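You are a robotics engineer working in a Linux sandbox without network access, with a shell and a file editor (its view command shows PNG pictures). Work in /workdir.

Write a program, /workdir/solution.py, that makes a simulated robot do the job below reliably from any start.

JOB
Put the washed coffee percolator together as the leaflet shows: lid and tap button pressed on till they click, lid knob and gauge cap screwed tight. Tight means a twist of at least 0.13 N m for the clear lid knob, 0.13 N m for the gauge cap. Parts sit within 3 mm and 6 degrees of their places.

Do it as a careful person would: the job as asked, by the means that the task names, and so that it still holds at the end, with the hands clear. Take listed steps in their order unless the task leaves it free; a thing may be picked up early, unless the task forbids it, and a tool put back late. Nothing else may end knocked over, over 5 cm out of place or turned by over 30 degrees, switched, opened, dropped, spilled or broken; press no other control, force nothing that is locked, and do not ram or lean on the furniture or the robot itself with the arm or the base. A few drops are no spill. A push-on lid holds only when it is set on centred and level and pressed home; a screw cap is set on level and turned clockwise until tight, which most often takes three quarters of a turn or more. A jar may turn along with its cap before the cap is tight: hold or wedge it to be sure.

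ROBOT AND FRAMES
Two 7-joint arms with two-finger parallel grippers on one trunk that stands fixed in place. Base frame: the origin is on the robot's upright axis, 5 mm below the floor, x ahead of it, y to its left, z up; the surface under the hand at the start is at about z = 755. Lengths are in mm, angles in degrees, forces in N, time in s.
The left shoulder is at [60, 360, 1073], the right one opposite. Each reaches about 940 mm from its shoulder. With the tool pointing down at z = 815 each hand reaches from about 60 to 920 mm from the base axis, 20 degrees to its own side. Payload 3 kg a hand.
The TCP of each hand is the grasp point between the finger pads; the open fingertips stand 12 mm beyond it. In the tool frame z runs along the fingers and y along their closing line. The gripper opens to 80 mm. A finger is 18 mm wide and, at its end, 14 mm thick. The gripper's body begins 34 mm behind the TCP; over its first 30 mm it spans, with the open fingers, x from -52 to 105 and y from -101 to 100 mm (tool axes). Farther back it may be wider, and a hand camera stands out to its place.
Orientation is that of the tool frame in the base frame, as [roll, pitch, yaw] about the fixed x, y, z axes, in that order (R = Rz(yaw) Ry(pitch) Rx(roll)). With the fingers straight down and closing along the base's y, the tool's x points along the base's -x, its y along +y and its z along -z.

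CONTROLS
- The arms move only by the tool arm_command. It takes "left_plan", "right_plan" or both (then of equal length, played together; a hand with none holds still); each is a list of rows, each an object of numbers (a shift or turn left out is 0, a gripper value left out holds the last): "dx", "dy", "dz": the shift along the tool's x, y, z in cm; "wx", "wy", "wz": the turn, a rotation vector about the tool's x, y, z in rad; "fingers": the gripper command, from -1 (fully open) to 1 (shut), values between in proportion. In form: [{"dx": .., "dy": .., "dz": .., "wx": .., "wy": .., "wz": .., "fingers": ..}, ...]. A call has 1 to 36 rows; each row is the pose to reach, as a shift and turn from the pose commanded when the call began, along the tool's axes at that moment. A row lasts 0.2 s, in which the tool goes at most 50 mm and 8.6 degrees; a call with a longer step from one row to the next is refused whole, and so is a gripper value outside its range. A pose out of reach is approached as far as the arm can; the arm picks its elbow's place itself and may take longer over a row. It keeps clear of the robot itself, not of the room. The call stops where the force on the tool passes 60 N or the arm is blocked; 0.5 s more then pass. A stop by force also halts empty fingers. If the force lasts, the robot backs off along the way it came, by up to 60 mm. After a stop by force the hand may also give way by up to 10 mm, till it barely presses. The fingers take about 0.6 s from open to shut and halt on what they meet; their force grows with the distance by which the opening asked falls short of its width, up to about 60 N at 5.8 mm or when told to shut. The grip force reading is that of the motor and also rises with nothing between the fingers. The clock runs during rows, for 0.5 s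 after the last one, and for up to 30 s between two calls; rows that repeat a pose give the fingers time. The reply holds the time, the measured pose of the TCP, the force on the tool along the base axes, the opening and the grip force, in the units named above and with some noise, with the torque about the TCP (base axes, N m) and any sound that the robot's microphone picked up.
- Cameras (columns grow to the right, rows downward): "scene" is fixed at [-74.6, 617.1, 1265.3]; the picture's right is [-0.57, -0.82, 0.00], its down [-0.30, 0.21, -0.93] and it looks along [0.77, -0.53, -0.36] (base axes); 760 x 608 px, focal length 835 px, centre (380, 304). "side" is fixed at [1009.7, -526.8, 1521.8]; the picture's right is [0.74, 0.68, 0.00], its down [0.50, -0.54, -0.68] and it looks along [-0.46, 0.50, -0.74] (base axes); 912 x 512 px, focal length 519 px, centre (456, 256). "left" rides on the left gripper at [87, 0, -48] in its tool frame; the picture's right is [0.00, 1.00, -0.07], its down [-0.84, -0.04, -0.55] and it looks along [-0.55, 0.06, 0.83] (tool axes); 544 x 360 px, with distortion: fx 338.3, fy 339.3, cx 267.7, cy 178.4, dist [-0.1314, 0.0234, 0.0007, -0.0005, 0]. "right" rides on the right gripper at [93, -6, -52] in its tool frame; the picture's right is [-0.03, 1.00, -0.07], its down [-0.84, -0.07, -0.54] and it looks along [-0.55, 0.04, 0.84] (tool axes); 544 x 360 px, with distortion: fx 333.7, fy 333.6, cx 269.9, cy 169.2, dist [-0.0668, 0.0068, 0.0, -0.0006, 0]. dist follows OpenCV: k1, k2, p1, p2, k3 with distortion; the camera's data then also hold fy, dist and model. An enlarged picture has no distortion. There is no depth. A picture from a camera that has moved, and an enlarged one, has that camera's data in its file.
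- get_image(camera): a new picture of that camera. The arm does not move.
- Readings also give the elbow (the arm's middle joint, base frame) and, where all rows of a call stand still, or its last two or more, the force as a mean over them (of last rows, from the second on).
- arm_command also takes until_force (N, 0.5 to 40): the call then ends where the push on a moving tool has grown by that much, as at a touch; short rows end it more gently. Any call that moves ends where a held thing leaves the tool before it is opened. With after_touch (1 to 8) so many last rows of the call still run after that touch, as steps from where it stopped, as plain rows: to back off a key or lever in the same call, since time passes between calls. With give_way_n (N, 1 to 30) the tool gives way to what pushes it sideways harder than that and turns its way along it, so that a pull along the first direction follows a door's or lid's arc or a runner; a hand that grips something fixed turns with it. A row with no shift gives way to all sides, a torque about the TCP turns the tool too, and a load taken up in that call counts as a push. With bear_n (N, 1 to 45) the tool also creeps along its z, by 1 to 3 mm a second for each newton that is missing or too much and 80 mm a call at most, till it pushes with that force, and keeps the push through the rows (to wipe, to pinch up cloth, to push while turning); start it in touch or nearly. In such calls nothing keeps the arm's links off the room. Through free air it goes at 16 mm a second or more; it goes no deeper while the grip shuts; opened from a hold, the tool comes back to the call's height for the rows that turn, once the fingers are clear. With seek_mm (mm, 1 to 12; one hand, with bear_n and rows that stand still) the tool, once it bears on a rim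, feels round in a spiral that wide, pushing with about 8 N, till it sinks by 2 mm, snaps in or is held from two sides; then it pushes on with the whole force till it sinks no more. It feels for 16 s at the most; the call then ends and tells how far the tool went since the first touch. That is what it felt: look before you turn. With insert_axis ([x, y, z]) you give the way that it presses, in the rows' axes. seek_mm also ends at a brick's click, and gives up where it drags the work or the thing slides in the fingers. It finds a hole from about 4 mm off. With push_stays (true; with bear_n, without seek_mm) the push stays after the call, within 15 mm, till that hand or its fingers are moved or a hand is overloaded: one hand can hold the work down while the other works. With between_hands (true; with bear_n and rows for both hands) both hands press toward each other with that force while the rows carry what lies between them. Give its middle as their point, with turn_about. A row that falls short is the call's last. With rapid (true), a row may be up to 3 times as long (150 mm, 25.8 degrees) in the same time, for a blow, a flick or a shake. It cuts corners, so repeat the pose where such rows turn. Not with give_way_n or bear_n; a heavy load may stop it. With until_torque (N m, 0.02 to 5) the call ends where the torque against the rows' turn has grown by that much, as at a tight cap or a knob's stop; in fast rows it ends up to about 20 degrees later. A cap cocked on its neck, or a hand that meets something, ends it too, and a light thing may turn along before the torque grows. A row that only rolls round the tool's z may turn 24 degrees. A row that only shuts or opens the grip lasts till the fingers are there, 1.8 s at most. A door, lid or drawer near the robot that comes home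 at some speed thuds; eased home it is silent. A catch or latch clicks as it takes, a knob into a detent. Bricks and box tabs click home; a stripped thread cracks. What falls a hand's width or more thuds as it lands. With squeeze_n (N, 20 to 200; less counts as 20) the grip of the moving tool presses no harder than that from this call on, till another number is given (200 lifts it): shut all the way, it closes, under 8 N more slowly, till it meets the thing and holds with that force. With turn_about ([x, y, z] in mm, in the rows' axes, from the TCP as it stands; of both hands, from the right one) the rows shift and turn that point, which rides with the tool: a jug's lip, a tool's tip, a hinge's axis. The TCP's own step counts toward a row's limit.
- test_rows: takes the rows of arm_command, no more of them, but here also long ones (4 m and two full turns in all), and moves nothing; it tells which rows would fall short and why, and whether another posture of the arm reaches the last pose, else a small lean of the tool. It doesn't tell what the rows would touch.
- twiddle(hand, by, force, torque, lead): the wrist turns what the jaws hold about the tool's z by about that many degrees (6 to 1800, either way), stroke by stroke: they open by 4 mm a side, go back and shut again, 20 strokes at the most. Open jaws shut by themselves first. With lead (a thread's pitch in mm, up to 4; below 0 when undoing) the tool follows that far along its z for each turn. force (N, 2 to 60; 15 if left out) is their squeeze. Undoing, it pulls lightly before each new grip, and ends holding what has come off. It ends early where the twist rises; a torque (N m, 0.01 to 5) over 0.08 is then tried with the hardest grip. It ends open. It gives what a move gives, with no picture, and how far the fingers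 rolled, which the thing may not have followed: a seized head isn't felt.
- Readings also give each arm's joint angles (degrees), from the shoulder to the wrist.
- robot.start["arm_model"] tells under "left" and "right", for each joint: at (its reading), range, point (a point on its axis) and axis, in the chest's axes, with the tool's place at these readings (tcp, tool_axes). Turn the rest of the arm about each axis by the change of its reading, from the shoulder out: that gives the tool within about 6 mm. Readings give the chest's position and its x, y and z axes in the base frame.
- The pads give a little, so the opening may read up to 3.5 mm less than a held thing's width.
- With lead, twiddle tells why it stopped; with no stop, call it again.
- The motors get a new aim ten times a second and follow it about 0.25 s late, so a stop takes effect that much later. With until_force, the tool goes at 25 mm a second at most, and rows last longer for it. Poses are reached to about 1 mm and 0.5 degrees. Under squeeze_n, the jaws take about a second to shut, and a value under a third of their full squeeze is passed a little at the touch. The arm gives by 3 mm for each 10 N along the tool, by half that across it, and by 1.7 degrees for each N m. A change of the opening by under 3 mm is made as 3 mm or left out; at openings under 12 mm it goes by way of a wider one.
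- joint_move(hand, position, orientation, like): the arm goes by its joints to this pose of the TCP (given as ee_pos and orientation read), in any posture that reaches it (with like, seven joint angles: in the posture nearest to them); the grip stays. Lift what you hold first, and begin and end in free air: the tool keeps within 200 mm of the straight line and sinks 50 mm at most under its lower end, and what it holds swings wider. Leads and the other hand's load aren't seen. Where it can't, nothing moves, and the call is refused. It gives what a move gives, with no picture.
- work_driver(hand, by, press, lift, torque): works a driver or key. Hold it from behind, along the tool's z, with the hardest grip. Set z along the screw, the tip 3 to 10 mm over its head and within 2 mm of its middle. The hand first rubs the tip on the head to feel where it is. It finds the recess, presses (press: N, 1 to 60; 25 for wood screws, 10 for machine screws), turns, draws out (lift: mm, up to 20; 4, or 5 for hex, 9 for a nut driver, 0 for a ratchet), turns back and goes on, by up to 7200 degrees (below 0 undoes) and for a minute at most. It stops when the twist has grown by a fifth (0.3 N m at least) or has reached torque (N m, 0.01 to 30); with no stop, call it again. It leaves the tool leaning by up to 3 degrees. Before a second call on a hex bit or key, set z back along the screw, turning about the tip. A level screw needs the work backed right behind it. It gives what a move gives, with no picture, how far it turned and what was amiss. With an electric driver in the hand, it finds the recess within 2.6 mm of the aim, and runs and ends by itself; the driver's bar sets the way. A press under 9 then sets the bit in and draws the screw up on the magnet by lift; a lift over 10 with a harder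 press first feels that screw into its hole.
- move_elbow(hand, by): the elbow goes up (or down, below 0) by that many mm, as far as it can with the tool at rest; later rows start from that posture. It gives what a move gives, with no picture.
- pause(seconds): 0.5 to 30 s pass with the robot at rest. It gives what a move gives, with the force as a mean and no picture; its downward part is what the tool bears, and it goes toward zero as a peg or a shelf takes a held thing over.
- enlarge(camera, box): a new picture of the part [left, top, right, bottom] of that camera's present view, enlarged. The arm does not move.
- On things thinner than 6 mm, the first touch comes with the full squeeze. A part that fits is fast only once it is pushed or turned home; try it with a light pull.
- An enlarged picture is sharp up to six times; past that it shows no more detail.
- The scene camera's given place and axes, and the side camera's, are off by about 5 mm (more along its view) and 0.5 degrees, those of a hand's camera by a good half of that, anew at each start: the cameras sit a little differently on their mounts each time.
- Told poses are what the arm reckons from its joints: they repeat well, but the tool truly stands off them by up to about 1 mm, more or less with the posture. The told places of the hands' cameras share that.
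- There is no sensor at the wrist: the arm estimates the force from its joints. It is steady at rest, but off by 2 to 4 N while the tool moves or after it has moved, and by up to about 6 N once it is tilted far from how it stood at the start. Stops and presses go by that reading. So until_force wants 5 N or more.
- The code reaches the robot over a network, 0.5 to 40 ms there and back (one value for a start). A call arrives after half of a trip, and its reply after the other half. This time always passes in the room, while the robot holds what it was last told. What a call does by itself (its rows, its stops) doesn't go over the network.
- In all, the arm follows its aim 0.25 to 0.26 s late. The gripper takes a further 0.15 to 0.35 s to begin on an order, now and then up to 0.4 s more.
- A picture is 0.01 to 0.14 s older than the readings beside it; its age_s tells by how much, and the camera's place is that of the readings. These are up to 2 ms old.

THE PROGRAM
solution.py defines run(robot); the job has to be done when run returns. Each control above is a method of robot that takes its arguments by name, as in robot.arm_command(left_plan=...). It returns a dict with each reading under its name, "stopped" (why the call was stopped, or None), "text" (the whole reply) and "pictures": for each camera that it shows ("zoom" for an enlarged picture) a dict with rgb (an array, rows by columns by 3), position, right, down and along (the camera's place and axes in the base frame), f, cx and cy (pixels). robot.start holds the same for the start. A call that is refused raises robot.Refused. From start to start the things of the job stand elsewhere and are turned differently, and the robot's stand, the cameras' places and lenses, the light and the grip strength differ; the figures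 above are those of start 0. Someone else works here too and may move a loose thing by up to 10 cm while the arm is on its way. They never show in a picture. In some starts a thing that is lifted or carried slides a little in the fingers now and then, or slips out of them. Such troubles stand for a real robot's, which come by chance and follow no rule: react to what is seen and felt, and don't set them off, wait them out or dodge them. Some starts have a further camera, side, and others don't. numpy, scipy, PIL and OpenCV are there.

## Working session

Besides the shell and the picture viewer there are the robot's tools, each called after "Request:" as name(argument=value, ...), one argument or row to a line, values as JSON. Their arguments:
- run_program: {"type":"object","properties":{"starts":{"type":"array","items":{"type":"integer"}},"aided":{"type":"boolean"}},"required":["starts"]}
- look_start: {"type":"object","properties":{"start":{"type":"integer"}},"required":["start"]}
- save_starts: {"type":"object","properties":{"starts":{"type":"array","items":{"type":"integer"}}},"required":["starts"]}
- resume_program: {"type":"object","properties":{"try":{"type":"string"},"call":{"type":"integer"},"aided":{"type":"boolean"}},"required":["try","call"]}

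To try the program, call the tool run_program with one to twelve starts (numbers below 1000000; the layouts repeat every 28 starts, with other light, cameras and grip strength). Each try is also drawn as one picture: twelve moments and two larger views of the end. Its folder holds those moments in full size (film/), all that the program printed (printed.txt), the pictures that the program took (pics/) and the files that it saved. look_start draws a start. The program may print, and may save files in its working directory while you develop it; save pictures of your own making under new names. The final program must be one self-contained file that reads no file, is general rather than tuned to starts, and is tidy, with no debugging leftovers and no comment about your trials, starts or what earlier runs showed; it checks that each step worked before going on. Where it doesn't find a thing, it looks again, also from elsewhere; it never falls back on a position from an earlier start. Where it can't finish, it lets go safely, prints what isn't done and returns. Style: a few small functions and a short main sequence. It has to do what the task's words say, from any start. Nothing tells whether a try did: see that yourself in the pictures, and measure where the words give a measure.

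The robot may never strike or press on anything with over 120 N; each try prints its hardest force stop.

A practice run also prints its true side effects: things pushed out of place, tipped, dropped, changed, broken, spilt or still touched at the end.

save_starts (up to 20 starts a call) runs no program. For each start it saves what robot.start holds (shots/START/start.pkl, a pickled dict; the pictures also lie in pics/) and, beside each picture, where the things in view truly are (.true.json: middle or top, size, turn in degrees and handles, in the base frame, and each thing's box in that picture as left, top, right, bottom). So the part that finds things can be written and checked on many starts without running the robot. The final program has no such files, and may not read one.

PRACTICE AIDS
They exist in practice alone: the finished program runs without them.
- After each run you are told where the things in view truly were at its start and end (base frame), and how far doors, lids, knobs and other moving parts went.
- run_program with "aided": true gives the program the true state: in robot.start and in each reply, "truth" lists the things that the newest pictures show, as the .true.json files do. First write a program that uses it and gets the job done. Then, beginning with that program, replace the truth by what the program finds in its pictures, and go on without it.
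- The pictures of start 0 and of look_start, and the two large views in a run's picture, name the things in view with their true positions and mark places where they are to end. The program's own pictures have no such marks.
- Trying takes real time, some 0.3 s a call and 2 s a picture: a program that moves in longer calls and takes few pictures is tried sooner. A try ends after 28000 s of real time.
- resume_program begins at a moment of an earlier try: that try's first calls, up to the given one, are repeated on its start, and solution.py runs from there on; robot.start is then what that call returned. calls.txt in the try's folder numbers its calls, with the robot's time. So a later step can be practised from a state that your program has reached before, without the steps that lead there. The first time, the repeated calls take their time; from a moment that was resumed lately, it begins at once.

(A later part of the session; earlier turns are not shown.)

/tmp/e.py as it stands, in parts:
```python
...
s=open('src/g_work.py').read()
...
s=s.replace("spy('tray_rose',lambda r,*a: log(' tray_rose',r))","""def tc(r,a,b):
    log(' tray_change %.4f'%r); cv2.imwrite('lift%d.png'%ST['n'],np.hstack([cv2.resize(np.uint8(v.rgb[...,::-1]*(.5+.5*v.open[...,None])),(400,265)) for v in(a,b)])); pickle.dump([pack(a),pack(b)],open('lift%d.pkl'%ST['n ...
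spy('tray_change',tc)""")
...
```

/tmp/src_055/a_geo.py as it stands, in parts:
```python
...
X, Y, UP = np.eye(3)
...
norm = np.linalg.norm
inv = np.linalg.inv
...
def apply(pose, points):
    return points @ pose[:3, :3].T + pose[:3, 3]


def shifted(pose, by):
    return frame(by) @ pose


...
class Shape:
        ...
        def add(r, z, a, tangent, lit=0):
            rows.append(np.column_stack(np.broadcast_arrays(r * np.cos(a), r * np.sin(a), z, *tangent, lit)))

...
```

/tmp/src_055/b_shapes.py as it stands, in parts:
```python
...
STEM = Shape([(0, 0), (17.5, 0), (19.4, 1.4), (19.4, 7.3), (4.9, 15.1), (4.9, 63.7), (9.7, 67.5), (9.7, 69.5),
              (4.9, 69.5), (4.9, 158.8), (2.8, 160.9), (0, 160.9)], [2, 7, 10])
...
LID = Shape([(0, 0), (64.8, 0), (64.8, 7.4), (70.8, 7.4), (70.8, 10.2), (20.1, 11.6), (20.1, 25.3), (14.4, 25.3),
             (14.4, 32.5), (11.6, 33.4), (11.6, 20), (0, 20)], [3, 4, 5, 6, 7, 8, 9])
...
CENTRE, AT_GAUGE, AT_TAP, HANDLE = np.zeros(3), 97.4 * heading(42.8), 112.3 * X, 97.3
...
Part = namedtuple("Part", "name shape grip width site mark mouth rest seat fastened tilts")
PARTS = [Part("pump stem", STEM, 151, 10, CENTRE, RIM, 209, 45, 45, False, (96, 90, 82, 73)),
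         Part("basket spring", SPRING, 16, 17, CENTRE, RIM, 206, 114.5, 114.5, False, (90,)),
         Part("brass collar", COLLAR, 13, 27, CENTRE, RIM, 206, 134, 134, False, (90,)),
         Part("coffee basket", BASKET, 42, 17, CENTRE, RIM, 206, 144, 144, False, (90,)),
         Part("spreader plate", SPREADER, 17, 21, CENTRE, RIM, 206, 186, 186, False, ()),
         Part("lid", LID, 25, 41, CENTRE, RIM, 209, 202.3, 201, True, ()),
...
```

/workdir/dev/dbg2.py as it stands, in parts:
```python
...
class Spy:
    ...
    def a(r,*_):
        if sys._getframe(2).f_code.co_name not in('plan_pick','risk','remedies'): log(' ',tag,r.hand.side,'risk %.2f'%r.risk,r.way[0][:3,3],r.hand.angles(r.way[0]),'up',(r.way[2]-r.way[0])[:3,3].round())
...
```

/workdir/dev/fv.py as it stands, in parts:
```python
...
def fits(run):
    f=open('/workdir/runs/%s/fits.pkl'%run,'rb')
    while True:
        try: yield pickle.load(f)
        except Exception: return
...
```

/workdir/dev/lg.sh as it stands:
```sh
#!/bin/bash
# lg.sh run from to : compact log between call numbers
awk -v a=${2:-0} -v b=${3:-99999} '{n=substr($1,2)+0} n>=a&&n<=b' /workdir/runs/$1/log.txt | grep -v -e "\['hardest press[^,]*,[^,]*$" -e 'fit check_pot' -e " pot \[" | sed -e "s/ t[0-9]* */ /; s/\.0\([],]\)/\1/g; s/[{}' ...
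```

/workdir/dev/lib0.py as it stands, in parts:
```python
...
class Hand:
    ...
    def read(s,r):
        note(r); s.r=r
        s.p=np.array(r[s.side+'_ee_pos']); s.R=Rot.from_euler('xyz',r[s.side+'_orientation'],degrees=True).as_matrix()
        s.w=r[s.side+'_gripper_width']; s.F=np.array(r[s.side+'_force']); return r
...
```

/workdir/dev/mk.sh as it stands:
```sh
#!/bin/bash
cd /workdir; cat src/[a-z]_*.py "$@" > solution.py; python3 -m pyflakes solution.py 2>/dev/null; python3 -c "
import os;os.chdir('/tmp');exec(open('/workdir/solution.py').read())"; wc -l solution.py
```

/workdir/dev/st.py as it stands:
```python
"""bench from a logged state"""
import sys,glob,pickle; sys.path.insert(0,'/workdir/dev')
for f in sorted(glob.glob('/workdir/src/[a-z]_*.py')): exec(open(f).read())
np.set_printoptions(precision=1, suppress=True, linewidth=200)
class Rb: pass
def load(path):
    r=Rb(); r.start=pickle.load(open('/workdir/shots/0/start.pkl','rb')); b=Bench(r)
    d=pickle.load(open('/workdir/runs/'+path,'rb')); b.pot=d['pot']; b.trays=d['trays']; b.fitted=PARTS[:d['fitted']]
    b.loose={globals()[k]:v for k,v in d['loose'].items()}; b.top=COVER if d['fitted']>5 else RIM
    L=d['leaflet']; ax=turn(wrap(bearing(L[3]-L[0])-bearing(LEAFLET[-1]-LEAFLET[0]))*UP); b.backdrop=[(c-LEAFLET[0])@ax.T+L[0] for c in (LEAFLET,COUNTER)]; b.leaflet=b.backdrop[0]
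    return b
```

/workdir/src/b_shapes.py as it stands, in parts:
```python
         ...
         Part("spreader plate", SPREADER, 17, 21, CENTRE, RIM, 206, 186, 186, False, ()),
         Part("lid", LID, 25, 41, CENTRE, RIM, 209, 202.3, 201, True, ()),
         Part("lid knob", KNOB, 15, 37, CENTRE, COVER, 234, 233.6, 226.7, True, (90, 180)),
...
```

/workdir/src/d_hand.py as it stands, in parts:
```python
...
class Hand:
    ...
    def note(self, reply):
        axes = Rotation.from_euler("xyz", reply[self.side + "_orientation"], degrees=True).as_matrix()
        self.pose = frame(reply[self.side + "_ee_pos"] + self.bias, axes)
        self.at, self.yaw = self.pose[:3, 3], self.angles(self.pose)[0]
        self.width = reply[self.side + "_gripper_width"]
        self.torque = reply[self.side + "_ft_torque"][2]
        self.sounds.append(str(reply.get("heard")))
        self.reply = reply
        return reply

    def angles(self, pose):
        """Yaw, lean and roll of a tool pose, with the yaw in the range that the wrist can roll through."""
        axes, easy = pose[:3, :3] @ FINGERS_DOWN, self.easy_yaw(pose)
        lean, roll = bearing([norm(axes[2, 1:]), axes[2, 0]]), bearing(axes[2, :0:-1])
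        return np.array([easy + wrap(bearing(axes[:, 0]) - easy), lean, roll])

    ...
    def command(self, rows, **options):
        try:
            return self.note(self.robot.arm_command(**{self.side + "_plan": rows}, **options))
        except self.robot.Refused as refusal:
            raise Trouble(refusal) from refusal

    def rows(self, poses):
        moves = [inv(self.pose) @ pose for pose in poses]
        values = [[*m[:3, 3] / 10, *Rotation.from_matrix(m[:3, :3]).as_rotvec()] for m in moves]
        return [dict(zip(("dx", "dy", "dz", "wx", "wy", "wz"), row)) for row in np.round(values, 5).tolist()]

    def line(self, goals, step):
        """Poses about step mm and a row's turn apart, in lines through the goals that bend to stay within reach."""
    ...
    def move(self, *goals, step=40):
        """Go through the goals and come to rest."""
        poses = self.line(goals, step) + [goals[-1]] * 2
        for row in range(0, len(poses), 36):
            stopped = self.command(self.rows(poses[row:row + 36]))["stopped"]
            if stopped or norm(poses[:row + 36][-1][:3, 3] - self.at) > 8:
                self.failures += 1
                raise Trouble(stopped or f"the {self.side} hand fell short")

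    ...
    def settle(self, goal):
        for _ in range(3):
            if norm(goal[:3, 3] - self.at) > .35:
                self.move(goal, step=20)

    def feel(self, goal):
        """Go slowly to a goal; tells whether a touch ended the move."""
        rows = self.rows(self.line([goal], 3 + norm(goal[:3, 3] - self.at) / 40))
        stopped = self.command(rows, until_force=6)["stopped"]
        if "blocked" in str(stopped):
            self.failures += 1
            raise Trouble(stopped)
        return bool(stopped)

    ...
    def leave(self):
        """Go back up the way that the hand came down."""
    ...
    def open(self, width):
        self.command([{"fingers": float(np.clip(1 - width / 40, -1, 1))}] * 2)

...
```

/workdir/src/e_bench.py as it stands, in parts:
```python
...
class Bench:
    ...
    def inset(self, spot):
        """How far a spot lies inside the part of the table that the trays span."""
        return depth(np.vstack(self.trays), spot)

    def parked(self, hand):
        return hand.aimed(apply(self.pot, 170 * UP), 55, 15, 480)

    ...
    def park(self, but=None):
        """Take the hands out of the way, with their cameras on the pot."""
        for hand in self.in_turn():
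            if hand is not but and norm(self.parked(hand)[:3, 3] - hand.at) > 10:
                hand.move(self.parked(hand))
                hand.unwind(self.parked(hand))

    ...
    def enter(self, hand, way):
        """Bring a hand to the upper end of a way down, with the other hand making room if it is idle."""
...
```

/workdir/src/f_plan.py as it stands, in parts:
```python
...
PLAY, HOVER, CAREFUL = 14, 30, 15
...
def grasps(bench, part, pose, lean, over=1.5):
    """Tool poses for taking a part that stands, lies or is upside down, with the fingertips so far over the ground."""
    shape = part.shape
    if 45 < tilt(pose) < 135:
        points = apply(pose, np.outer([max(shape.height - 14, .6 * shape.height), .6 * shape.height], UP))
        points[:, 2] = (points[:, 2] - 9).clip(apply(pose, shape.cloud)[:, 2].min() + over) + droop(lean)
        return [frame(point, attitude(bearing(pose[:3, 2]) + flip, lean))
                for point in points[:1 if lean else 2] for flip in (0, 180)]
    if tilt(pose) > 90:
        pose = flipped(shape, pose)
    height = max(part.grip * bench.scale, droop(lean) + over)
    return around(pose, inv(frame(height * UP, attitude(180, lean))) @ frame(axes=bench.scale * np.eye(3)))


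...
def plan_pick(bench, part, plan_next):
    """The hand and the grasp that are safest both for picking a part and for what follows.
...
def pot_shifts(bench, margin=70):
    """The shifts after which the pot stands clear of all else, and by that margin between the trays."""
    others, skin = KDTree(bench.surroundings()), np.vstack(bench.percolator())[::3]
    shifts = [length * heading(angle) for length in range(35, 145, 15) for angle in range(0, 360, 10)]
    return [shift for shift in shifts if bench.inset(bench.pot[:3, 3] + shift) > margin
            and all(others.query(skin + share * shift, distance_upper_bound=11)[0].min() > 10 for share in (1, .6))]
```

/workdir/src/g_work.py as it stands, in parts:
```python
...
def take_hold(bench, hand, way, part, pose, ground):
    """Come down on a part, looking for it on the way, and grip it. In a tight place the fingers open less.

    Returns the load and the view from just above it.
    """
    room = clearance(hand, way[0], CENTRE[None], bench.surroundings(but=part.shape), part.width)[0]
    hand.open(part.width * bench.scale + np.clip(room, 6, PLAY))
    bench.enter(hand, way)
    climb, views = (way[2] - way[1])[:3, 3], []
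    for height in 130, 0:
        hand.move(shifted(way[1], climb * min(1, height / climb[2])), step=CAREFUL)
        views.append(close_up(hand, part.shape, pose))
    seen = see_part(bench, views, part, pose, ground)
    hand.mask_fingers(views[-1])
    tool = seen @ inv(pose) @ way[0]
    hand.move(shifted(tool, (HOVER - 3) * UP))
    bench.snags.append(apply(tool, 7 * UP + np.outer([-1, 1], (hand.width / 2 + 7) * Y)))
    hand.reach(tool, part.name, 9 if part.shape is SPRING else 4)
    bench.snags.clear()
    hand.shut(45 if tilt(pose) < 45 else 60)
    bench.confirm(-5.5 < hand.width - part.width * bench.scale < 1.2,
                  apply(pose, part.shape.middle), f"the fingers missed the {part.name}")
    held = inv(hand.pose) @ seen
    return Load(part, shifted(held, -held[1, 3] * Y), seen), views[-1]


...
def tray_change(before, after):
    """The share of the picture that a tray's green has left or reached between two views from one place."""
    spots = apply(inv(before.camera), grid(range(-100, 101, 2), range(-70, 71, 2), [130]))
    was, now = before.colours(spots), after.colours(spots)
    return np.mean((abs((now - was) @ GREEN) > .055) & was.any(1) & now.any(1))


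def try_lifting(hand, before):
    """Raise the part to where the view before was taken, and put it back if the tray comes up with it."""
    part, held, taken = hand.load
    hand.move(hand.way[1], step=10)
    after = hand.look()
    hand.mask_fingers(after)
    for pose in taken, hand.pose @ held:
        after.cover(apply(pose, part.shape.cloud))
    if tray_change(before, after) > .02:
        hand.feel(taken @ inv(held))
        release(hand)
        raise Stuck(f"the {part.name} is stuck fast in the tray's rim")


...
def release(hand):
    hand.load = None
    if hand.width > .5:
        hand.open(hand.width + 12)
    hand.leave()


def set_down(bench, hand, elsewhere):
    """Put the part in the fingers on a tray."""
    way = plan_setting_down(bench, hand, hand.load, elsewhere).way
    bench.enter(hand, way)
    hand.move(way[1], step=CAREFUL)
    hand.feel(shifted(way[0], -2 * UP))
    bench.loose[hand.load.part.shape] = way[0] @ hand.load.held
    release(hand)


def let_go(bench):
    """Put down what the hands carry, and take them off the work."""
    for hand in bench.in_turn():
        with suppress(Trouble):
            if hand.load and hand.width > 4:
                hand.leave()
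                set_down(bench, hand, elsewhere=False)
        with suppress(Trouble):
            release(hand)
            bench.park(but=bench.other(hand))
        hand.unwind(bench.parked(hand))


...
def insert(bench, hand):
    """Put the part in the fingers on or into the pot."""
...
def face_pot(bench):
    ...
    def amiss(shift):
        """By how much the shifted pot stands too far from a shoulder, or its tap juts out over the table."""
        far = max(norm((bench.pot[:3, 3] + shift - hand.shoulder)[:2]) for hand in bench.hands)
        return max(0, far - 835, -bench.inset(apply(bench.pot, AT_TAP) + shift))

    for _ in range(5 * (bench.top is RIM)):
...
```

```bash
cd /workdir && J(){ awk -v a=$2 -v b=$3 '{n=substr($1,2)+0} n>=a&&n<=b' runs/$1/joints.txt | sed "s/\.[0-9]*//g; s/[',]//g"; }; echo 239; J 058_start239 103 112; W=230 dev/lg.sh 058_start239 106 112; echo 230;  J 058_start230 386 399;  W=230 dev/lg.sh 058_start230 384 400; echo 194; J 058_start194 66 72; echo 241; J 058_start241 229 238; W=250 dev/lg.sh 058_start241 227 236; cat dev/fk.py | head -30; python3 -c "
import pickle; s=pickle.load(open('shots/0/start.pkl','rb')); print(s['arm_model']['left']); print(s['arm_model']['right']['range'])"
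```

```text
239
[104 left [494 337 1021] [-180 -0 162] [-4 -15 7 143 2 52 -16] [52 349 1399] False]
[105 left [479 473 1020] [180 0 -149] [-17 -16 2 144 0 50 14] [53 354 1399] False]
[106 left [482 473 803] [-179 2 -150] [-19 15 3 149 -5 13 18] [215 408 1356] False]
[107 left [482 474 1010] [-180 -0 -150] [-20 -14 4 143 1 50 13] [64 354 1399] False]
[108 left [482 474 1010] [-180 -0 -150] [-20 -14 4 143 1 50 13] [64 354 1399] False]
[109 left [407 340 1202] [180 15 125] [5 -44 -6 141 7 74 -55] [-101 386 1355] False]
[110 right [412 -42 1242] [179 15 -125] [10 -27 24 122 17 69 -26] [-21 -340 1388] False]
#106 !! TROUBLE the left hand fell short @ [fetch move_aside set_down move] true [468 465 805] tilt 91 z[776 834]
#108 left [482.1 474.3 1010.4] yaw 30 F [2.3 0.9 -0.1] Tz -0.08 w 20.7 [heard: thud]
#109 left [407.4 340.9 1202.8] yaw -55 F [1.5 0.5 0.4] Tz -0.05 w 20.7 [heard: thud]
#110 == pump stem again
230
[386 right [772 -25 1105] [179 65 -105] [4 31 17 86 70 46 -103] [289 -319 1302] False]
[387 right [772 -26 972] [-179 66 -104] [2 41 20 87 76 41 -118] [326 -320 1258] False]
[388 right [772 -25 972] [-179 66 -104] [2 41 20 87 76 41 -118] [326 -318 1256] False]
[389 right [772 -26 970] [-179 66 -104] [3 41 18 87 78 42 -118] [326 -316 1257] False]
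[390 right [774 -25 970] [-178 67 -103] [3 42 19 86 78 42 -119] [329 -317 1253] False]
[391 left [652 277 1182] [179 14 125] [-2 0 7 104 12 65 -54] [145 353 1387] False]
[392 left [773 33 1039] [179 -0 119] [18 63 23 25 -20 93 -31] [350 228 1147] False]
[393 left [773 33 1040] [179 -0 119] [18 62 23 26 -20 92 -31] [349 230 1151] False]
[395 left [775 33 1037] [179 -0 120] [18 62 22 27 -20 92 -31] [350 231 1152] False]
[396 left [774 34 1037] [-179 0 120] [18 62 22 26 -19 92 -31] [349 230 1150] False]
[397 left [774 33 1040] [179 -0 119] [19 63 20 25 -18 93 -32] [349 228 1147] False]
[398 left [654 276 1183] [180 15 125] [-40 1 45 104 11 65 -53] [146 356 1388] False]
[399 right [773 -25 981] [179 65 -105] [3 40 18 87 76 42 -116] [324 -315 1261] False]
#385 right squeeze_n: 40 [634.8 -204. 1188.4] yaw 55 F [-0.4 0.6 -0.2] Tz -0.12 w 0.0 
#387 right force: 6 [772.2 -26.9 972.7] yaw 76 F [-2.1 -0.9 -0.9] Tz -0.41 w 0.0 
#389 right force: 6 [772.6 -26. 970.9] yaw 75 F [-1.6 0 -2.2] Tz -0.42 w 0.0 ["STOP force]
#390 right bear_n: 30 push_stays: True [774.4 -25.2 970.5] yaw 76 F [-0.8 -0.5 29.9] Tz -0.31 w 0.0 
#393 left [773.8 33.7 1040.1] yaw -60 F [-0.5 -0.4 -0.4] Tz 0.09 w 50.6 [left hand out of reach approached as far as the arm can: row 1 (row 1: the arm is stretched; short by 5.0 mm and 0.0 degrees)]
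#395 left [775.1 33.9 1037.7] yaw -60 F [-0.3 -0.9 0.3] Tz 0.1 w 50.6 [left hand out of reach approached as far as the arm can: row 1 (row 1: the arm is stretched; short by 9.0 mm and 0.0 degrees)]
#395 !! TROUBLE the left hand fell short @ [fasten take_hold move] true [787 32 991] tilt 0 z[977 1005]
194
[66 left [615 28 949] [180 0 75] [5 27 28 103 -15 53 -64] [264 302 1321] False]
[67 left [612 3 950] [-179 0 95] [10 28 25 100 -14 54 -42] [266 286 1314] False]
[68 left [613 2 950] [-179 0 97] [10 28 25 100 -14 54 -41] [266 286 1314] False]
[69 left [612 -0 949] [180 -0 96] [11 28 25 99 -14 54 -41] [266 283 1314] False]
[70 left [615 8 1022] [179 0 98] [9 23 26 97 -11 62 -41] [242 292 1335] False]
[71 left [615 8 1022] [179 0 98] [9 23 26 97 -11 62 -41] [242 292 1335] False]
[72 left [519 236 1181] [179 14 125] [-4 -22 13 128 17 64 -52] [13 336 1395] False]
241
[229 left [397 229 933] [179 16 29] [42 -14 -26 154 7 49 -138] [78 393 1396] False]
[231 left [397 230 803] [-179 15 29] [44 10 -23 153 32 31 -159] [177 290 1369] False]
[233 left [396 231 801] [179 16 30] [44 11 -23 153 34 31 -160] [180 289 1368] False]
[234 left [397 231 774] [179 16 29] [41 16 -19 151 41 28 -166] [202 270 1353] False]
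[235 left [396 231 774] [-179 15 29] [42 16 -19 151 40 28 -165] [202 269 1353] False]
[236 left [396 232 774] [-180 15 29] [42 16 -19 152 40 28 -166] [200 270 1352] False]
[237 left [396 231 774] [-180 15 29] [42 16 -19 152 40 28 -166] [200 270 1352] False]
[238 left [396 230 1016] [179 16 29] [40 -24 -23 149 2 63 -132] [34 425 1392] False]
#232 fit see_part LID [0.69 0.7] d [0.11 1.6 0.93] at [396.9 232.1 765.9] tilt 0.6 true [397 232 765] tilt 0 z[748 782]
#232 fit see_part LID [0.73 0.63] d [0.15 1.67 0.88] at [396.9 232.1 765.9] tilt 0.0 true [397 232 765] tilt 0 z[748 782]
#234 left force: 6 [397.1 231.9 774.6] yaw -150 F [1.6 0.3 -0.7] Tz 0.06 w 54.9 
#236 left squeeze_n: 45 [396.3 232.1 774.6] yaw -150 F [0.8 -0.9 -1] Tz -0.03 w 48.1 [STOP force]
#236 !! TROUBLE the fingers missed the lid @ [fetch pick take_hold confirm] true [397 232 765] tilt 0 z[748 782]
exec(open('/workdir/dev/st.py').read())
S=pickle.load(open('/workdir/shots/0/start.pkl','rb'))
def fk(side,q):
    m=S['arm_model'][side]; T=np.eye(4); P=[];A=[]
    for p,a,at,x in zip(m['point'],m['axis'],m['at'],q):
        P.append(apply(T,np.array(p))); A.append(T[:3,:3]@a)
        T=T@frame(p,turn(np.array(a)*(x-at)))@frame(-np.array(p))
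    return np.array(P)+S['chest position'],np.array(A),apply(T,np.array(m['tcp']))+S['chest position']
def rows(run):
    for l in open('/workdir/runs/%s/joints.txt'%run):
        n,side,pos,ori,q,el,lean=eval(l); yield n,side,frame(pos,Rotation.from_euler('xyz',ori,degrees=True).as_matrix()),q,np.array(el),lean
if __name__=='__main__':
    b=load('054_start163/state30.pkl'); H={h.side:h for h in b.hands}
    print(np.array(S['arm_model']['left']['point']),np.array(S['arm_model']['left']['axis']).round(1))
    E={'left':[],'right':[]}
    for d in glob.glob('/workdir/runs/054_*/joints.txt'):
        for n,side,pose,q,el,lean in rows(d.split('/')[-2]):
            if pose[2,3]<850:
                P,A,t=fk(side,q); w,al=H[side].forearm(pose); s=H[side].sign
                inw=s*unit(np.cross(pose[:3,2],al))
                w5=P[4]+A[4]*((P[5]-P[4])@A[4])
                e=[(w5-w)@inw,norm(w5-w),np.degrees(np.arcsin(A[4]@inw)),np.degrees(np.arccos(A[4]@al)),q[2],q[4],H[side].angles(pose)[1]]
                E[side].append(e)
                if lean: print(d[14:26],n,side,np.array(e),np.array(q),w5,w)
    for s,e in E.items(): e=np.array(e); print(s,len(e)); print(np.percentile(e,[2,10,50,90,98],axis=0))
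{'at': [6.79, 6.18, 3.86, 109.64, -0.46, 64.19, 10.83], 'range': [[-164.0, 164.0], [-99.0, 99.0], [-164.0, 164.0], [6.0, 174.0], [-164.0, 164.0], [-33.0, 179.0], [-209.0, 119.0]], 'point': [[60.0, 360.0, 0.0], [60.0, 360.0, 0.0], [93.8, 356.0, 314.2], [174.4, 340.8, 305.3], [549.3, 269.7, 212.5], [549.3, 269.7, 212.5], [635.8, 253.2, 105.5]], 'axis': [[0.0, 0.0, -1.0], [0.1183, 0.993, 0.0], [-0.1068, 0.0127, -0.9942], [0.1845, 0.9828, -0.0072], [-0.8843, 0.1692, 0.4352], [0.1879, 0.9822, 0.0], [-0.0001, 0.0, 1.0]], 'slides': [False, False, False, False, False, False, False], 'tcp': [635.8, 253.2, 5.5], 'tool_axes': [[-1.0, 0.0, -0.0001], [0.0, 1.0, 0.0], [0.0001, 0.0, -1.0]]}
[[-164.0, 164.0], [-99.0, 99.0], [-164.0, 164.0], [6.0, 174.0], [-164.0, 164.0], [-33.0, 179.0], [-209.0, 119.0]]
```

```bash
cd /workdir && grep -E "^#(227|228|236|237|238) " runs/058_start241/log.txt | cut -c1-420; grep -E "plan_pick" runs/058_start241/log.txt | sed -n 5,9p | cut -c1-140; cat > solution.py <<'E'
import cv2
def run(robot):
    def show(r): print([l[:260] for l in r['text'].split('\n') if not l.startswith(('right_','chest'))])
    show(robot.start)
    show(robot.arm_command(left_plan=[{'dx':0}]*2))
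    show(robot.pause(seconds=2))
    for c in ('scene','side'):
        try: cv2.imwrite(c+'_now.png',robot.get_image(camera=c)['pictures'][c]['rgb'][...,::-1])
        except Exception as e: print(e)
E
```

```text
#236 t370    left {'squeeze_n': 45} [396.3 232.1 774.6] yaw -150 F [0.8, -0.9, -1.0] Tz -0.03 w 48.1 ['stopped in row 1 (left hand): the force on the tool passed its limit at 60 N (the readings are from after the stop); the commanded']
#236 t370 !! TROUBLE the fingers missed the lid @ ['fetch', 'pick', 'take_hold', 'confirm'] true [397.0, 232.0, 765.0] tilt 0 z[748.0, 782.0] yaw 24.0
#192 t303   plan_pick right risk 0.12 [ 546.56 -338.02  766.41] [120.   3.   0.] up [  0.   0. 249.]
#226 t353   plan_pick left risk 0.37 [396.79 230.46 773.3 ] [-150.   16.   -0.] up [  0.   0. 243.]
#268 t396   plan_pick left risk 0.37 [396.58 230.61 773.95] [-150.   16.   -0.] up [  0.   0. 242.]
#325 t501   plan_pick left risk 1.18 [517.36 177.33 763.75] [30.  3.  0.] up [  0.  74. 278.]
#432 t689   plan_pick left risk 1.15 [541.61 306.42 875.81] [-60.   3.   0.] up [  0.   0. 277.]
```

Request:
resume_program(
  try="058_start239",
  call=106,
  aided=true,
)

```text
start 239: the program ran to its end; ended at 219 s after 4 calls; force stops 0; side effects: perk stem is still touched; picture: runs/059_start239/film.png
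truly, at the start (base frame, mm): coffee percolator middle [547.0, 140.0, 856.0], turned -96.0 degrees; pump stem middle [479.0, 276.0, 772.0], turned -109.0 degrees; basket spring middle [432.0, 194.0, 761.0], turned -174.0 degrees; brass collar middle [676.0, 369.0, 762.0], turned -62.0 degrees; coffee basket middle [530.0, 331.0, 778.0], turned -45.0 degrees; spreader plate middle [590.0, 452.0, 765.0], turned -20.0 degrees; gauge tube middle [568.0, -208.0, 822.0], turned 132.0 degrees; percolator lid middle [670.0, -82.0, 773.0], turned -99.0 degrees; clear lid knob middle [558.0, -59.0, 771.0], turned -12.0 degrees; gauge cap middle [500.0, -181.0, 770.0], turned 145.0 degrees; tap button middle [477.0, -98.0, 767.0], turned -32.0 degrees; coffee percolator leaflet middle [822.0, 158.0, 1038.0], turned -85.0 degrees; green parts tray middle [540.0, 399.0, 759.0], turned -89.0 degrees; green parts tray middle [621.0, -115.0, 763.0], turned -75.0 degrees
truly, at the end (base frame, mm): coffee percolator middle [545.0, 133.0, 856.0], turned -81.0 degrees; pump stem middle [468.0, 465.0, 805.0], turned -61.0 degrees; basket spring middle [432.0, 194.0, 761.0], turned -174.0 degrees; brass collar middle [719.0, 427.0, 762.0], turned -63.0 degrees; coffee basket middle [509.0, 433.0, 778.0], turned -96.0 degrees; spreader plate middle [634.0, 413.0, 765.0], turned -22.0 degrees; gauge tube middle [568.0, -208.0, 822.0], turned 132.0 degrees; percolator lid middle [670.0, -82.0, 773.0], turned -99.0 degrees; clear lid knob middle [558.0, -59.0, 771.0], turned -12.0 degrees; gauge cap middle [500.0, -181.0, 770.0], turned 145.0 degrees; tap button middle [477.0, -98.0, 767.0], turned -32.0 degrees; green parts tray middle [551.0, 363.0, 759.0], turned -106.0 degrees
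truly, parts that move: mash mill crank turns from 0 (shut) to 360 (open) degrees: -0 at the start, -0 to -0 on the way, -0 at the end
['t: 215.8', 'left_ee_pos: [482.8, 473.3, 803.6]', 'left_orientation: [-179.8, 2.1, -150.3]', 'left_force: [-4.1, -1.3, 28.8]', 'left_mean force: [-4.16, -1.11, 28.91]', 'left_ft_torque: [0.07, -0.4, -0.04]', 'left_gripper_width: 8.7', 'left_grasp_force: 60.0', 'left_joint angles: [-19.4, 15.3, 3.5, 149.5, -5.1, 13.2, 18.6]', 'left_elbow: [215.0, 409.0, 1355.9]', "left joints allow a turn about the tool's z of: [270.0, -150.0]"]
['t: 216.7', 'left_ee_pos: [482.9, 473.3, 803.6]', 'left_orientation: [-179.7, 2.1, -150.2]', 'left_force: [-3.0, -0.6, 28.9]', 'left_mean force: [-3.17, -0.71, 29.0]', 'left_ft_torque: [0.06, -0.37, -0.02]', 'left_gripper_width: 8.7', 'left_grasp_force: 59.8', 'left_joint angles: [-19.4, 15.3, 3.4, 149.5, -5.1, 13.1, 18.6]', 'left_elbow: [215.0, 409.0, 1355.9]', "left joints allow a turn about the tool's z of: [270.0, -150.0]"]
['t: 219.2', 'left_ee_pos: [483.1, 473.4, 803.6]', 'left_orientation: [-179.7, 2.2, -150.2]', 'left_force: [-2.5, -0.4, 28.5]', 'left_mean force: [-2.65, -0.52, 28.76]', 'left_ft_torque: [0.06, -0.44, -0.03]', 'left_gripper_width: 8.7', 'left_grasp_force: 60.1', 'left_joint angles: [-19.3, 15.4, 3.4, 149.5, -5.1, 13.0, 18.7]', 'left_elbow: [216.0, 408.9, 1355.9]']
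```

Request:
resume_program(
  try="058_start241",
  call=236,
  aided=true,
)

```text
start 241: the program ran to its end; ended at 374 s after 4 calls; force stops 1, the hardest at 60 N; side effects: the hand isn't clear of perk lid; picture: runs/060_start241/film.png
truly, at the start (base frame, mm): coffee percolator middle [467.0, -12.0, 849.0], turned -77.0 degrees; pump stem middle [418.0, -375.0, 830.0], turned 160.0 degrees; basket spring middle [353.0, -82.0, 753.0], turned -174.0 degrees; brass collar middle [398.0, -245.0, 754.0], turned 174.0 degrees; coffee basket middle [529.0, -221.0, 770.0], turned 122.0 degrees; spreader plate middle [547.0, -338.0, 758.0], turned -24.0 degrees; gauge tube middle [542.0, 306.0, 815.0], turned -75.0 degrees; percolator lid middle [397.0, 232.0, 765.0], turned 24.0 degrees; clear lid knob middle [517.0, 178.0, 763.0], turned 42.0 degrees; gauge cap middle [603.0, 298.0, 762.0], turned -26.0 degrees; tap button middle [593.0, 228.0, 760.0], turned -102.0 degrees; coffee percolator leaflet middle [730.0, 2.0, 1030.0], turned -83.0 degrees; mash mill crank middle [901.0, 113.0, 1059.0], turned to -0.0 degrees (shut 0.0, open 360.0); green parts tray middle [477.0, 240.0, 756.0], turned 100.0 degrees; green parts tray middle [540.0, -267.0, 751.0], turned 94.0 degrees; cheese grater crank middle [951.0, -254.0, 1052.0], turned to -0.0 degrees (shut 0.0, open 360.0)
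truly, at the end (base frame, mm): coffee percolator middle [467.0, -12.0, 849.0], turned -77.0 degrees; pump stem middle [492.0, -6.0, 870.0], turned -156.0 degrees; spreader plate middle [493.0, -5.0, 940.0], turned -57.0 degrees; gauge tube middle [542.0, 306.0, 815.0], turned -75.0 degrees; percolator lid middle [397.0, 232.0, 765.0], turned 24.0 degrees; clear lid knob middle [517.0, 178.0, 763.0], turned 42.0 degrees; gauge cap middle [603.0, 298.0, 762.0], turned -26.0 degrees; tap button middle [593.0, 228.0, 760.0], turned -102.0 degrees; green parts tray middle [477.0, 240.0, 756.0], turned 100.0 degrees; coffee percolator leaflet middle [730.0, 2.0, 1030.0], turned -83.0 degrees
truly, parts that move: mash mill crank turns from 0 (shut) to 360 (open) degrees: -0 at the start, -0 to -0 on the way, -0 at the end; cheese grater crank turns from 0 (shut) to 360 (open) degrees: -0 at the start, -0 to -0 on the way, -0 at the end
['t: 370.5', 'left_ee_pos: [396.0, 232.3, 774.4]', 'left_orientation: [-180.0, 15.6, 29.9]', 'left_force: [0.8, -0.9, -1.0]', 'left_mean force: [0.32, 0.72, 5.62]', 'left_ft_torque: [-0.03, 0.01, -0.03]', 'left_gripper_width: 48.1', 'left_grasp_force: 0.1', 'left_joint angles: [42.0, 16.7, -19.4, 152.1, 40.9, 28.0, -166.2]', 'left_elbow: [200.8, 270.1, 1352.9]', "left joints allow a turn about the tool's z of: [50.0, -300.0]", 'stops so far: 1, the hardest at 60 N', 'stopped in row 1 (left hand): the force on the tool passed its limit at 60 N (the readings are from after the stop); the commanded pose is now the measured one']
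['t: 371.4', 'left_ee_pos: [396.1, 232.2, 774.5]', 'left_orientation: [-180.0, 15.6, 29.8]', 'left_force: [0.7, -0.7, -1.1]', 'left_mean force: [0.7, -0.83, -1.15]', 'left_ft_torque: [-0.05, -0.01, -0.01]', 'left_gripper_width: 54.5', 'left_grasp_force: 0.0', 'left_joint angles: [42.0, 16.7, -19.4, 152.1, 40.9, 28.0, -166.2]', 'left_elbow: [200.8, 270.1, 1352.9]', "left joints allow a turn about the tool's z of: [50.0, -300.0]", 'stops so far: 1, the hardest at 60 N']
['t: 374.0', 'left_ee_pos: [396.1, 232.2, 774.5]', 'left_orientation: [-180.0, 15.6, 29.8]', 'left_force: [0.8, -0.6, -1.3]', 'left_mean force: [0.7, -0.73, -1.13]', 'left_ft_torque: [-0.07, 0.01, -0.01]', 'left_gripper_width: 54.5', 'left_grasp_force: 0.0', 'left_joint angles: [42.0, 16.7, -19.4, 152.1, 40.9, 28.0, -166.2]', 'left_elbow: [200.8, 270.1, 1352.9]', 'stops so far: 1, the hardest at 60 N']
```

```bash
cd /workdir && dev/mk.sh; python3 - <<'E'
import cv2,glob,numpy as np
T=[cv2.imread(f) for r in('059_start239','060_start241') for f in sorted(glob.glob('runs/%s/*_now.png'%r))]
T+=[cv2.imread(f) for f in sorted(glob.glob('runs/058_start239/lift*.png'))[:1]]
f=sorted(glob.glob('runs/058_start241/lift*.png')); print(f)
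T=[cv2.resize(t,(760,int(760*t.shape[0]/t.shape[1]))) for t in T]; T=[np.pad(t,((0,608-t.shape[0]),(0,0),(0,0))) for t in T]; print(len(T)); T+=[0*T[0]]*3
cv2.imwrite('/tmp/a.png',np.vstack([np.hstack(T[:2]),np.hstack(T[2:4])]))
E
grep -E "^#(85|89|9[0-9]|10[0-6]) " runs/058_start239/log.txt | grep -o "true.*" | head -3; awk '{n=substr($1,2)+0} n>=99&&n<=104' runs/058_start239/joints.txt | sed "s/\.[0-9]*//g; s/[',]//g"
```

```text
1448 solution.py
['runs/058_start241/lift206.png', 'runs/058_start241/lift73.png']
5
true [479.0, 276.0, 772.0] tilt 93 z[741.0, 804.0] yaw -109.0
true [479.0, 276.0, 772.0] tilt 93 z[741.0, 804.0] yaw -109.0
true [468.0, 465.0, 805.0] tilt 91 z[776.0, 834.0] yaw -61.0
[99 left [494 270 770] [179 0 162] [3 22 6 146 -11 11 3] [254 339 1335] False]
[100 left [494 270 770] [179 0 163] [3 22 6 146 -11 11 3] [254 339 1335] False]
[101 left [494 270 790] [-180 0 163] [1 18 8 147 -10 13 1] [237 343 1347] False]
[102 left [493 270 802] [179 0 162] [0 16 9 147 -9 16 0] [226 344 1354] False]
[104 left [494 337 1021] [-180 -0 162] [-4 -15 7 143 2 52 -16] [52 349 1399] False]
```

View /tmp/a.png

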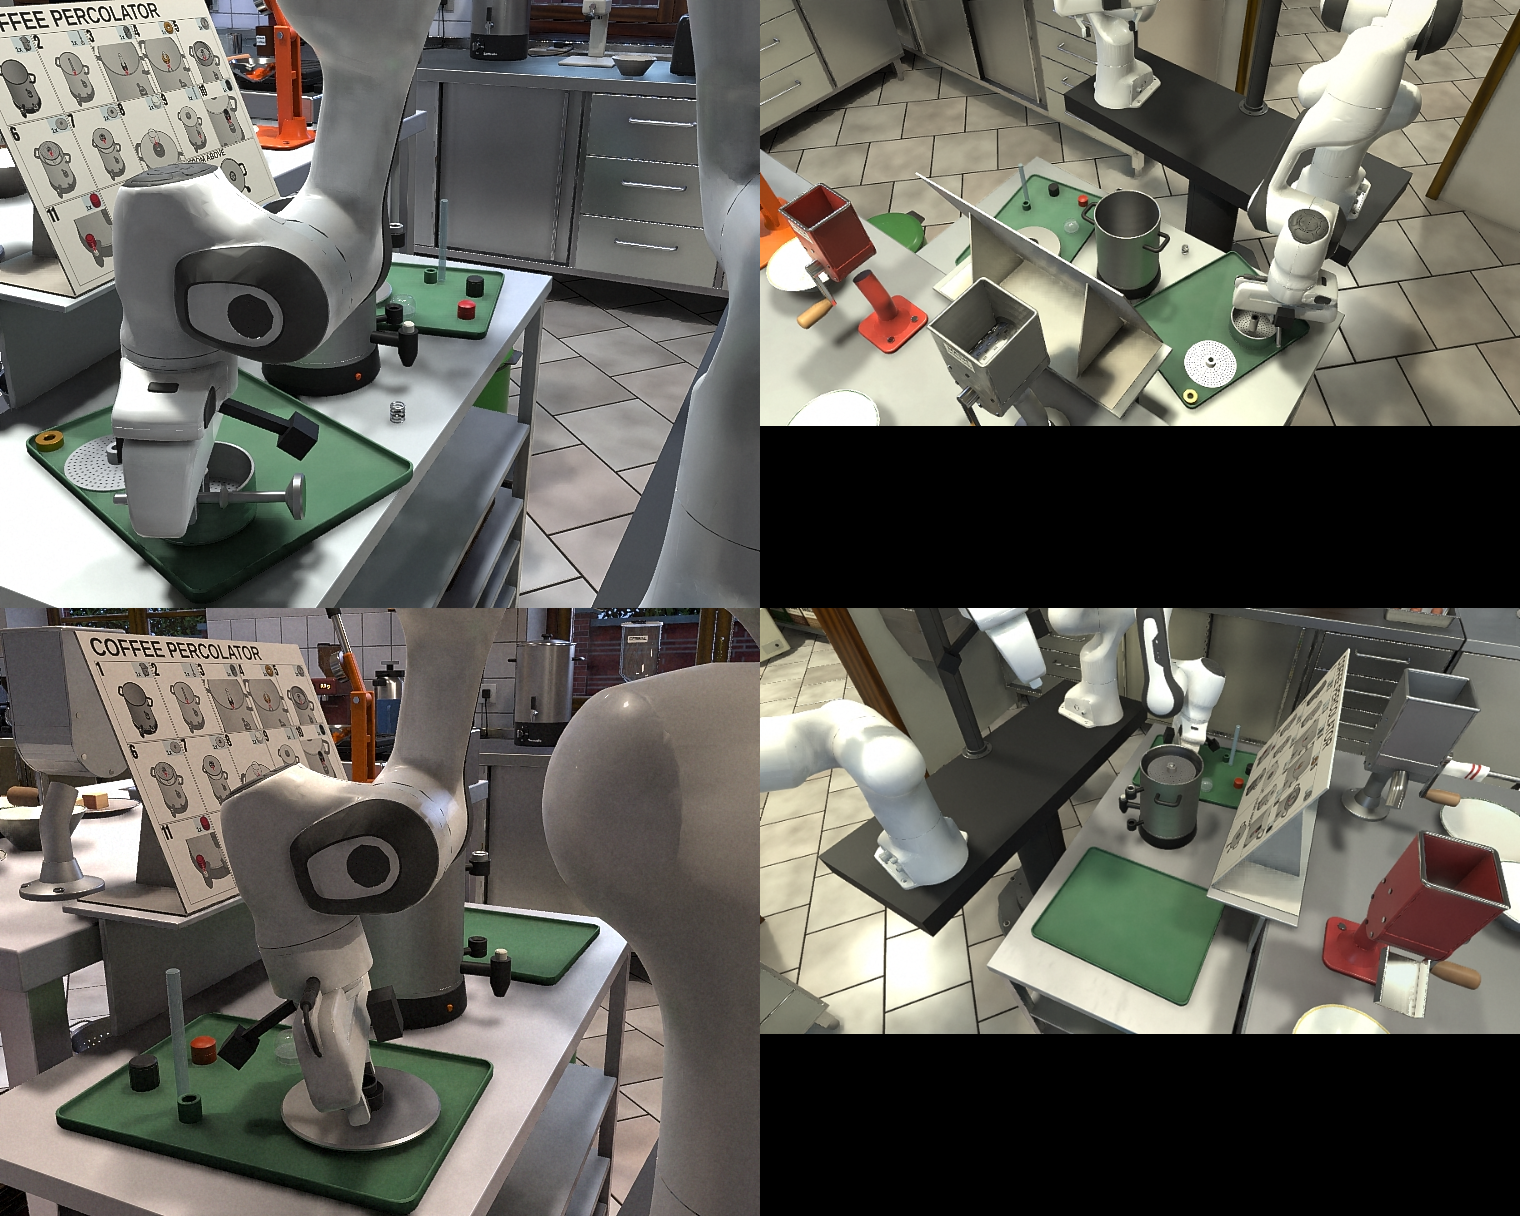

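```bash
cd /workdir && ls runs/059_start239/film; python3 - <<'E'
import cv2,glob,numpy as np,pickle
a=[cv2.imdecode(d['rgb'],1)[...,::-1] for d in pickle.load(open('runs/058_start239/lift103.pkl','rb'))]
a=[np.uint8(255*(cv2.resize(x,(544,360))/255)**.55) for x in a]
f=sorted(glob.glob('runs/058_start241/pics/*_zoom.png')); import re
f=[x for x in f if 255<int(re.findall(r'(\d+)_zoom',x)[0])<285]; print(f)
F=open('runs/058_start241/fits.pkl','rb')
while 1:
    e=pickle.load(F)
    if e[0]==232: break
a.append(cv2.resize(cv2.imdecode(e[3][-1]['rgb'],1)[...,::-1],(544,360)))
cv2.imwrite('/tmp/a.png',np.hstack(a))
E
```

```text
00_0s.png
01_13s.png
02_25s.png
03_37s.png
04_49s.png
05_91s.png
06_106s.png
07_137s.png
08_154s.png
09_190s.png
10_216s.png
11_219s.png
['runs/058_start241/pics/256_zoom.png', 'runs/058_start241/pics/259_zoom.png', 'runs/058_start241/pics/260_zoom.png', 'runs/058_start241/pics/264_zoom.png', 'runs/058_start241/pics/266_zoom.png', 'runs/058_start241/pics/276_zoom.png', 'runs/058_start241/pics/277_zoom.png', 'runs/058_start241/pics/279_zoom.png', 'runs/058_start241/pics/280_zoom.png', 'runs/058_start241/pics/281_zoom.png', 'runs/058_start241/pics/282_zoom.png', 'runs/058_start241/pics/283_zoom.png']
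```

View /tmp/a.png

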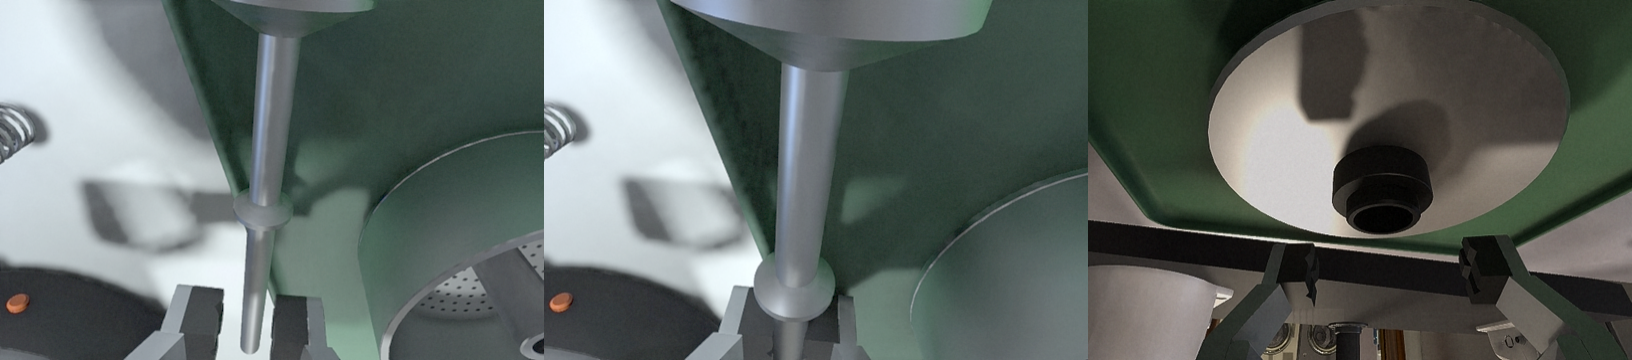

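```bash
cd /workdir && cat > /tmp/e.py <<'E'
import sys,re; sys.path.insert(0,'dev'); from sub import sub
sub('f','''        points = apply(pose, np.outer([max(shape.height - 14, .6 * shape.height), .6 * shape.height], UP))
''','''        waist = .6 * shape.height
        points = apply(pose, np.outer(sorted({min(40, waist), waist, max(shape.height - 14, waist)}), UP))
''')
sub('f','for point in points[:1 if lean else 2] for','for point in (points[-1:] if lean else points) for')
sub('d','''        """Go through the goals and come to rest."""
        poses = self.line(goals, step) + [goals[-1]] * 2
        for row in range(0, len(poses), 36):
            stopped = self.command(self.rows(poses[row:row + 36]))["stopped"]
            if stopped or norm(poses[:row + 36][-1][:3, 3] - self.at) > 8:
''','''        """Go through the goals and come to rest. An arm that set out under load ends off its aim, and is corrected."""
        poses = self.line(goals, step) + [goals[-1]] * 2
        for row in range(0, len(poses), 36):
            stopped, end = self.command(self.rows(poses[row:row + 36]))["stopped"], poses[:row + 36][-1]
            if not stopped and 8 < self.distance(end) < 30 and self.force < 12:
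                stopped = self.command(self.rows(self.line([end], 10) + [end] * 2))["stopped"]
            if stopped or self.distance(end) > 8:
''')
sub('d','''        self.torque = reply[self.side + "_ft_torque"][2]
''','''        self.force, self.torque = norm(reply[self.side + "_force"]), reply[self.side + "_ft_torque"][2]
''')
sub('d','''    def angles(self, pose):
''','''    def distance(self, pose):
        return norm(pose[:3, 3] - self.at)

    def angles(self, pose):
''')
sub('d','if norm(goal[:3, 3] - self.at) > .35:','if self.distance(goal) > .35:')
sub('d','3 + norm(goal[:3, 3] - self.at) / 40','3 + self.distance(goal) / 40')
sub('e','norm(self.parked(hand)[:3, 3] - hand.at) > 10','hand.distance(self.parked(hand)) > 10')
sub('g','''    bench.enter(hand, way)
    hand.move(way[1], step=CAREFUL)
    hand.feel(shifted(way[0], -2 * UP))
    bench.loose[hand.load.part.shape] = way[0] @ hand.load.held
    release(hand)
''','''    shape, pose = hand.load.part.shape, way[0] @ hand.load.held
    bench.snags.append(apply(pose, shape.cloud))
    bench.enter(hand, way)
    hand.move(way[1], step=CAREFUL)
    hand.feel(shifted(way[0], -2 * UP))
    bench.snags.pop()
    bench.loose[shape] = pose
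    release(hand)
''')
sub('g','''    """Put the part in the fingers on a tray."""''','''    """Put the part in the fingers on a tray. A place that it does not get to is avoided the next time."""''')
sub('g','''        with suppress(Trouble):
            if hand.load and hand.width > 4:
                hand.leave()
                set_down(bench, hand, elsewhere=False)
''','''        for _ in range(4):
            with suppress(Trouble):
                if hand.load and hand.width > 4:
                    hand.leave()
                    set_down(bench, hand, elsewhere=False)
''')
sub('g','''        """By how much the shifted pot stands too far from a shoulder, or its tap juts out over the table."""
        far = max(norm((bench.pot[:3, 3] + shift - hand.shoulder)[:2]) for hand in bench.hands)
        return max(0, far - 835, -bench.inset(apply(bench.pot, AT_TAP) + shift))
''','''        """By how much the shifted pot stands too far from the shoulders, or its tap juts out over the table."""
        near, far = sorted(norm((bench.pot[:3, 3] + shift - hand.shoulder)[:2]) for hand in bench.hands)
        return max(0, near - 765, far - 835, -bench.inset(apply(bench.pot, AT_TAP) + shift))
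''')
sub('b','Part("lid", LID, 25,','Part("lid", LID, 26.5,')
sub('g','tray_change(before, after) > .02','tray_change(before, after) > .015')
E
python3 /tmp/e.py; dev/mk.sh; awk 'length>120{print FILENAME":"FNR": "length}' solution.py; grep -E "carried|== |remedies" runs/058_start230/log.txt | cut -c1-150 | head -20; cat > /tmp/t.py <<'E'
exec(open('/workdir/dev/st.py').read())
def st(run): return sorted(glob.glob('/workdir/runs/%s/state*.pkl'%run),key=lambda f:int(f.split('state')[1][:-4]))
b=load(st('058_start239')[1].split('runs/')[1]); 
F=open('/workdir/runs/058_start239/fits.pkl','rb')
while 1:
    e=pickle.load(F)
    if e[0]==97: break
b.loose[STEM]=e[7]; p=plan_pick(b,PARTS[0],plan_setting_down); print(p.risk,p.hand.side,apply(inv(e[7]),p.way[0][:3,3]),p.hand.angles(p.way[0]))
seen=set()
for d in sorted(glob.glob('/workdir/runs/05*'))[::-1]:
    r=d.split('/')[-1]; l=int(r.split('start')[1])%28
    S=[f for f in st(r) if pickle.load(open(f,'rb'))['fitted']==5]
    if l in seen or not S: continue
    seen.add(l); b=load(S[0].split('runs/')[1])
    def amiss(s):
        near,far=sorted(norm((b.pot[:3,3]+s-h.shoulder)[:2]) for h in b.hands); return max(0,near-765,far-835,-b.inset(apply(b.pot,AT_TAP)+s))
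    if amiss(CENTRE)>0:
        sh=[s for s in pot_shifts(b) if amiss(s)<amiss(CENTRE)-10]
        print(r,l,b.pot[:3,3],'%.0f'%amiss(CENTRE),len(sh),sh and min(sh,key=lambda s:20*amiss(s)+norm(s)+abs(s[1])))
E
OMP_NUM_THREADS=1 python3 /tmp/t.py
```

```text
1458 solution.py
#30 t40 == pump stem 
#58 t60  remedies [('3.5', 'move_', 'p stem'), ('4.5', 'move_', ' plate'), ('6.3', 'g', [-84.0, -71.0]), ('6.0', 'g', [-27.0, -75.0]), ('5.8', 'g', [4
#84 t145 == pump stem again
#112 t161  remedies [('5.1', 'move_', 'p stem'), ('21.6', 'move_', 'spring'), ('5.6', 'move_', 'collar'), ('6.0', 'move_', 'basket'), ('7.2', 'g', [73
#143 t245 == basket spring 
#146 t248  remedies [('12.0', 'move_', 'basket'), ('6.0', 'g', [-84.0, -71.0]), ('7.5', 'g', [-108.0, -19.0]), ('5.9', 'g', [-22.0, -61.0]), ('5.5', '
#160 t303  carried pot 0 [ 40.   -69.28   0.  ]
#191 t352 == brass collar 
#224 t401 == coffee basket 
#258 t452 == spreader plate 
#293 t500 == lid 
#350 t581 == lid knob 
#401 t666 == lid knob again
#425 t707 == lid knob again
#450 t749 == lid knob again
#490 t822 == lid knob again
8.526552717555292 right [-3.   0.  39.8] [162.7   0.    0. ]
058_start230 6 [787.2  31.9 753.8] 33 59 [-34.5   6.1   0. ]
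058_start195 27 [753.8 -20.8 749.9] 7 0 []
054_start170 2 [755.2 104.7 755.6] 1 0 []
053_start153 13 [767.7  89.6 758.6] 4 0 []
```

```bash
cd /workdir && dev/mk.sh dev/dbg2.py; ls runs | sed 's/.*start//' | sort -n | uniq | tr '\n' ' '
```

```text
1536 solution.py
0 1 2 3 4 5 6 7 8 9 10 11 12 13 14 15 16 17 18 19 20 21 22 23 24 25 26 27 28 29 30 31 32 34 37 39 41 43 44 45 46 47 48 49 52 54 57 65 140 141 142 144 145 146 147 149 150 151 153 154 155 156 157 159 160 161 162 163 164 165 166 167 170 172 174 179 181 182 183 184 188 190 191 194 195 216 224 225 226 227 228 229 230 231 232 233 234 235 236 237 238 239 240 241 242 243 
```

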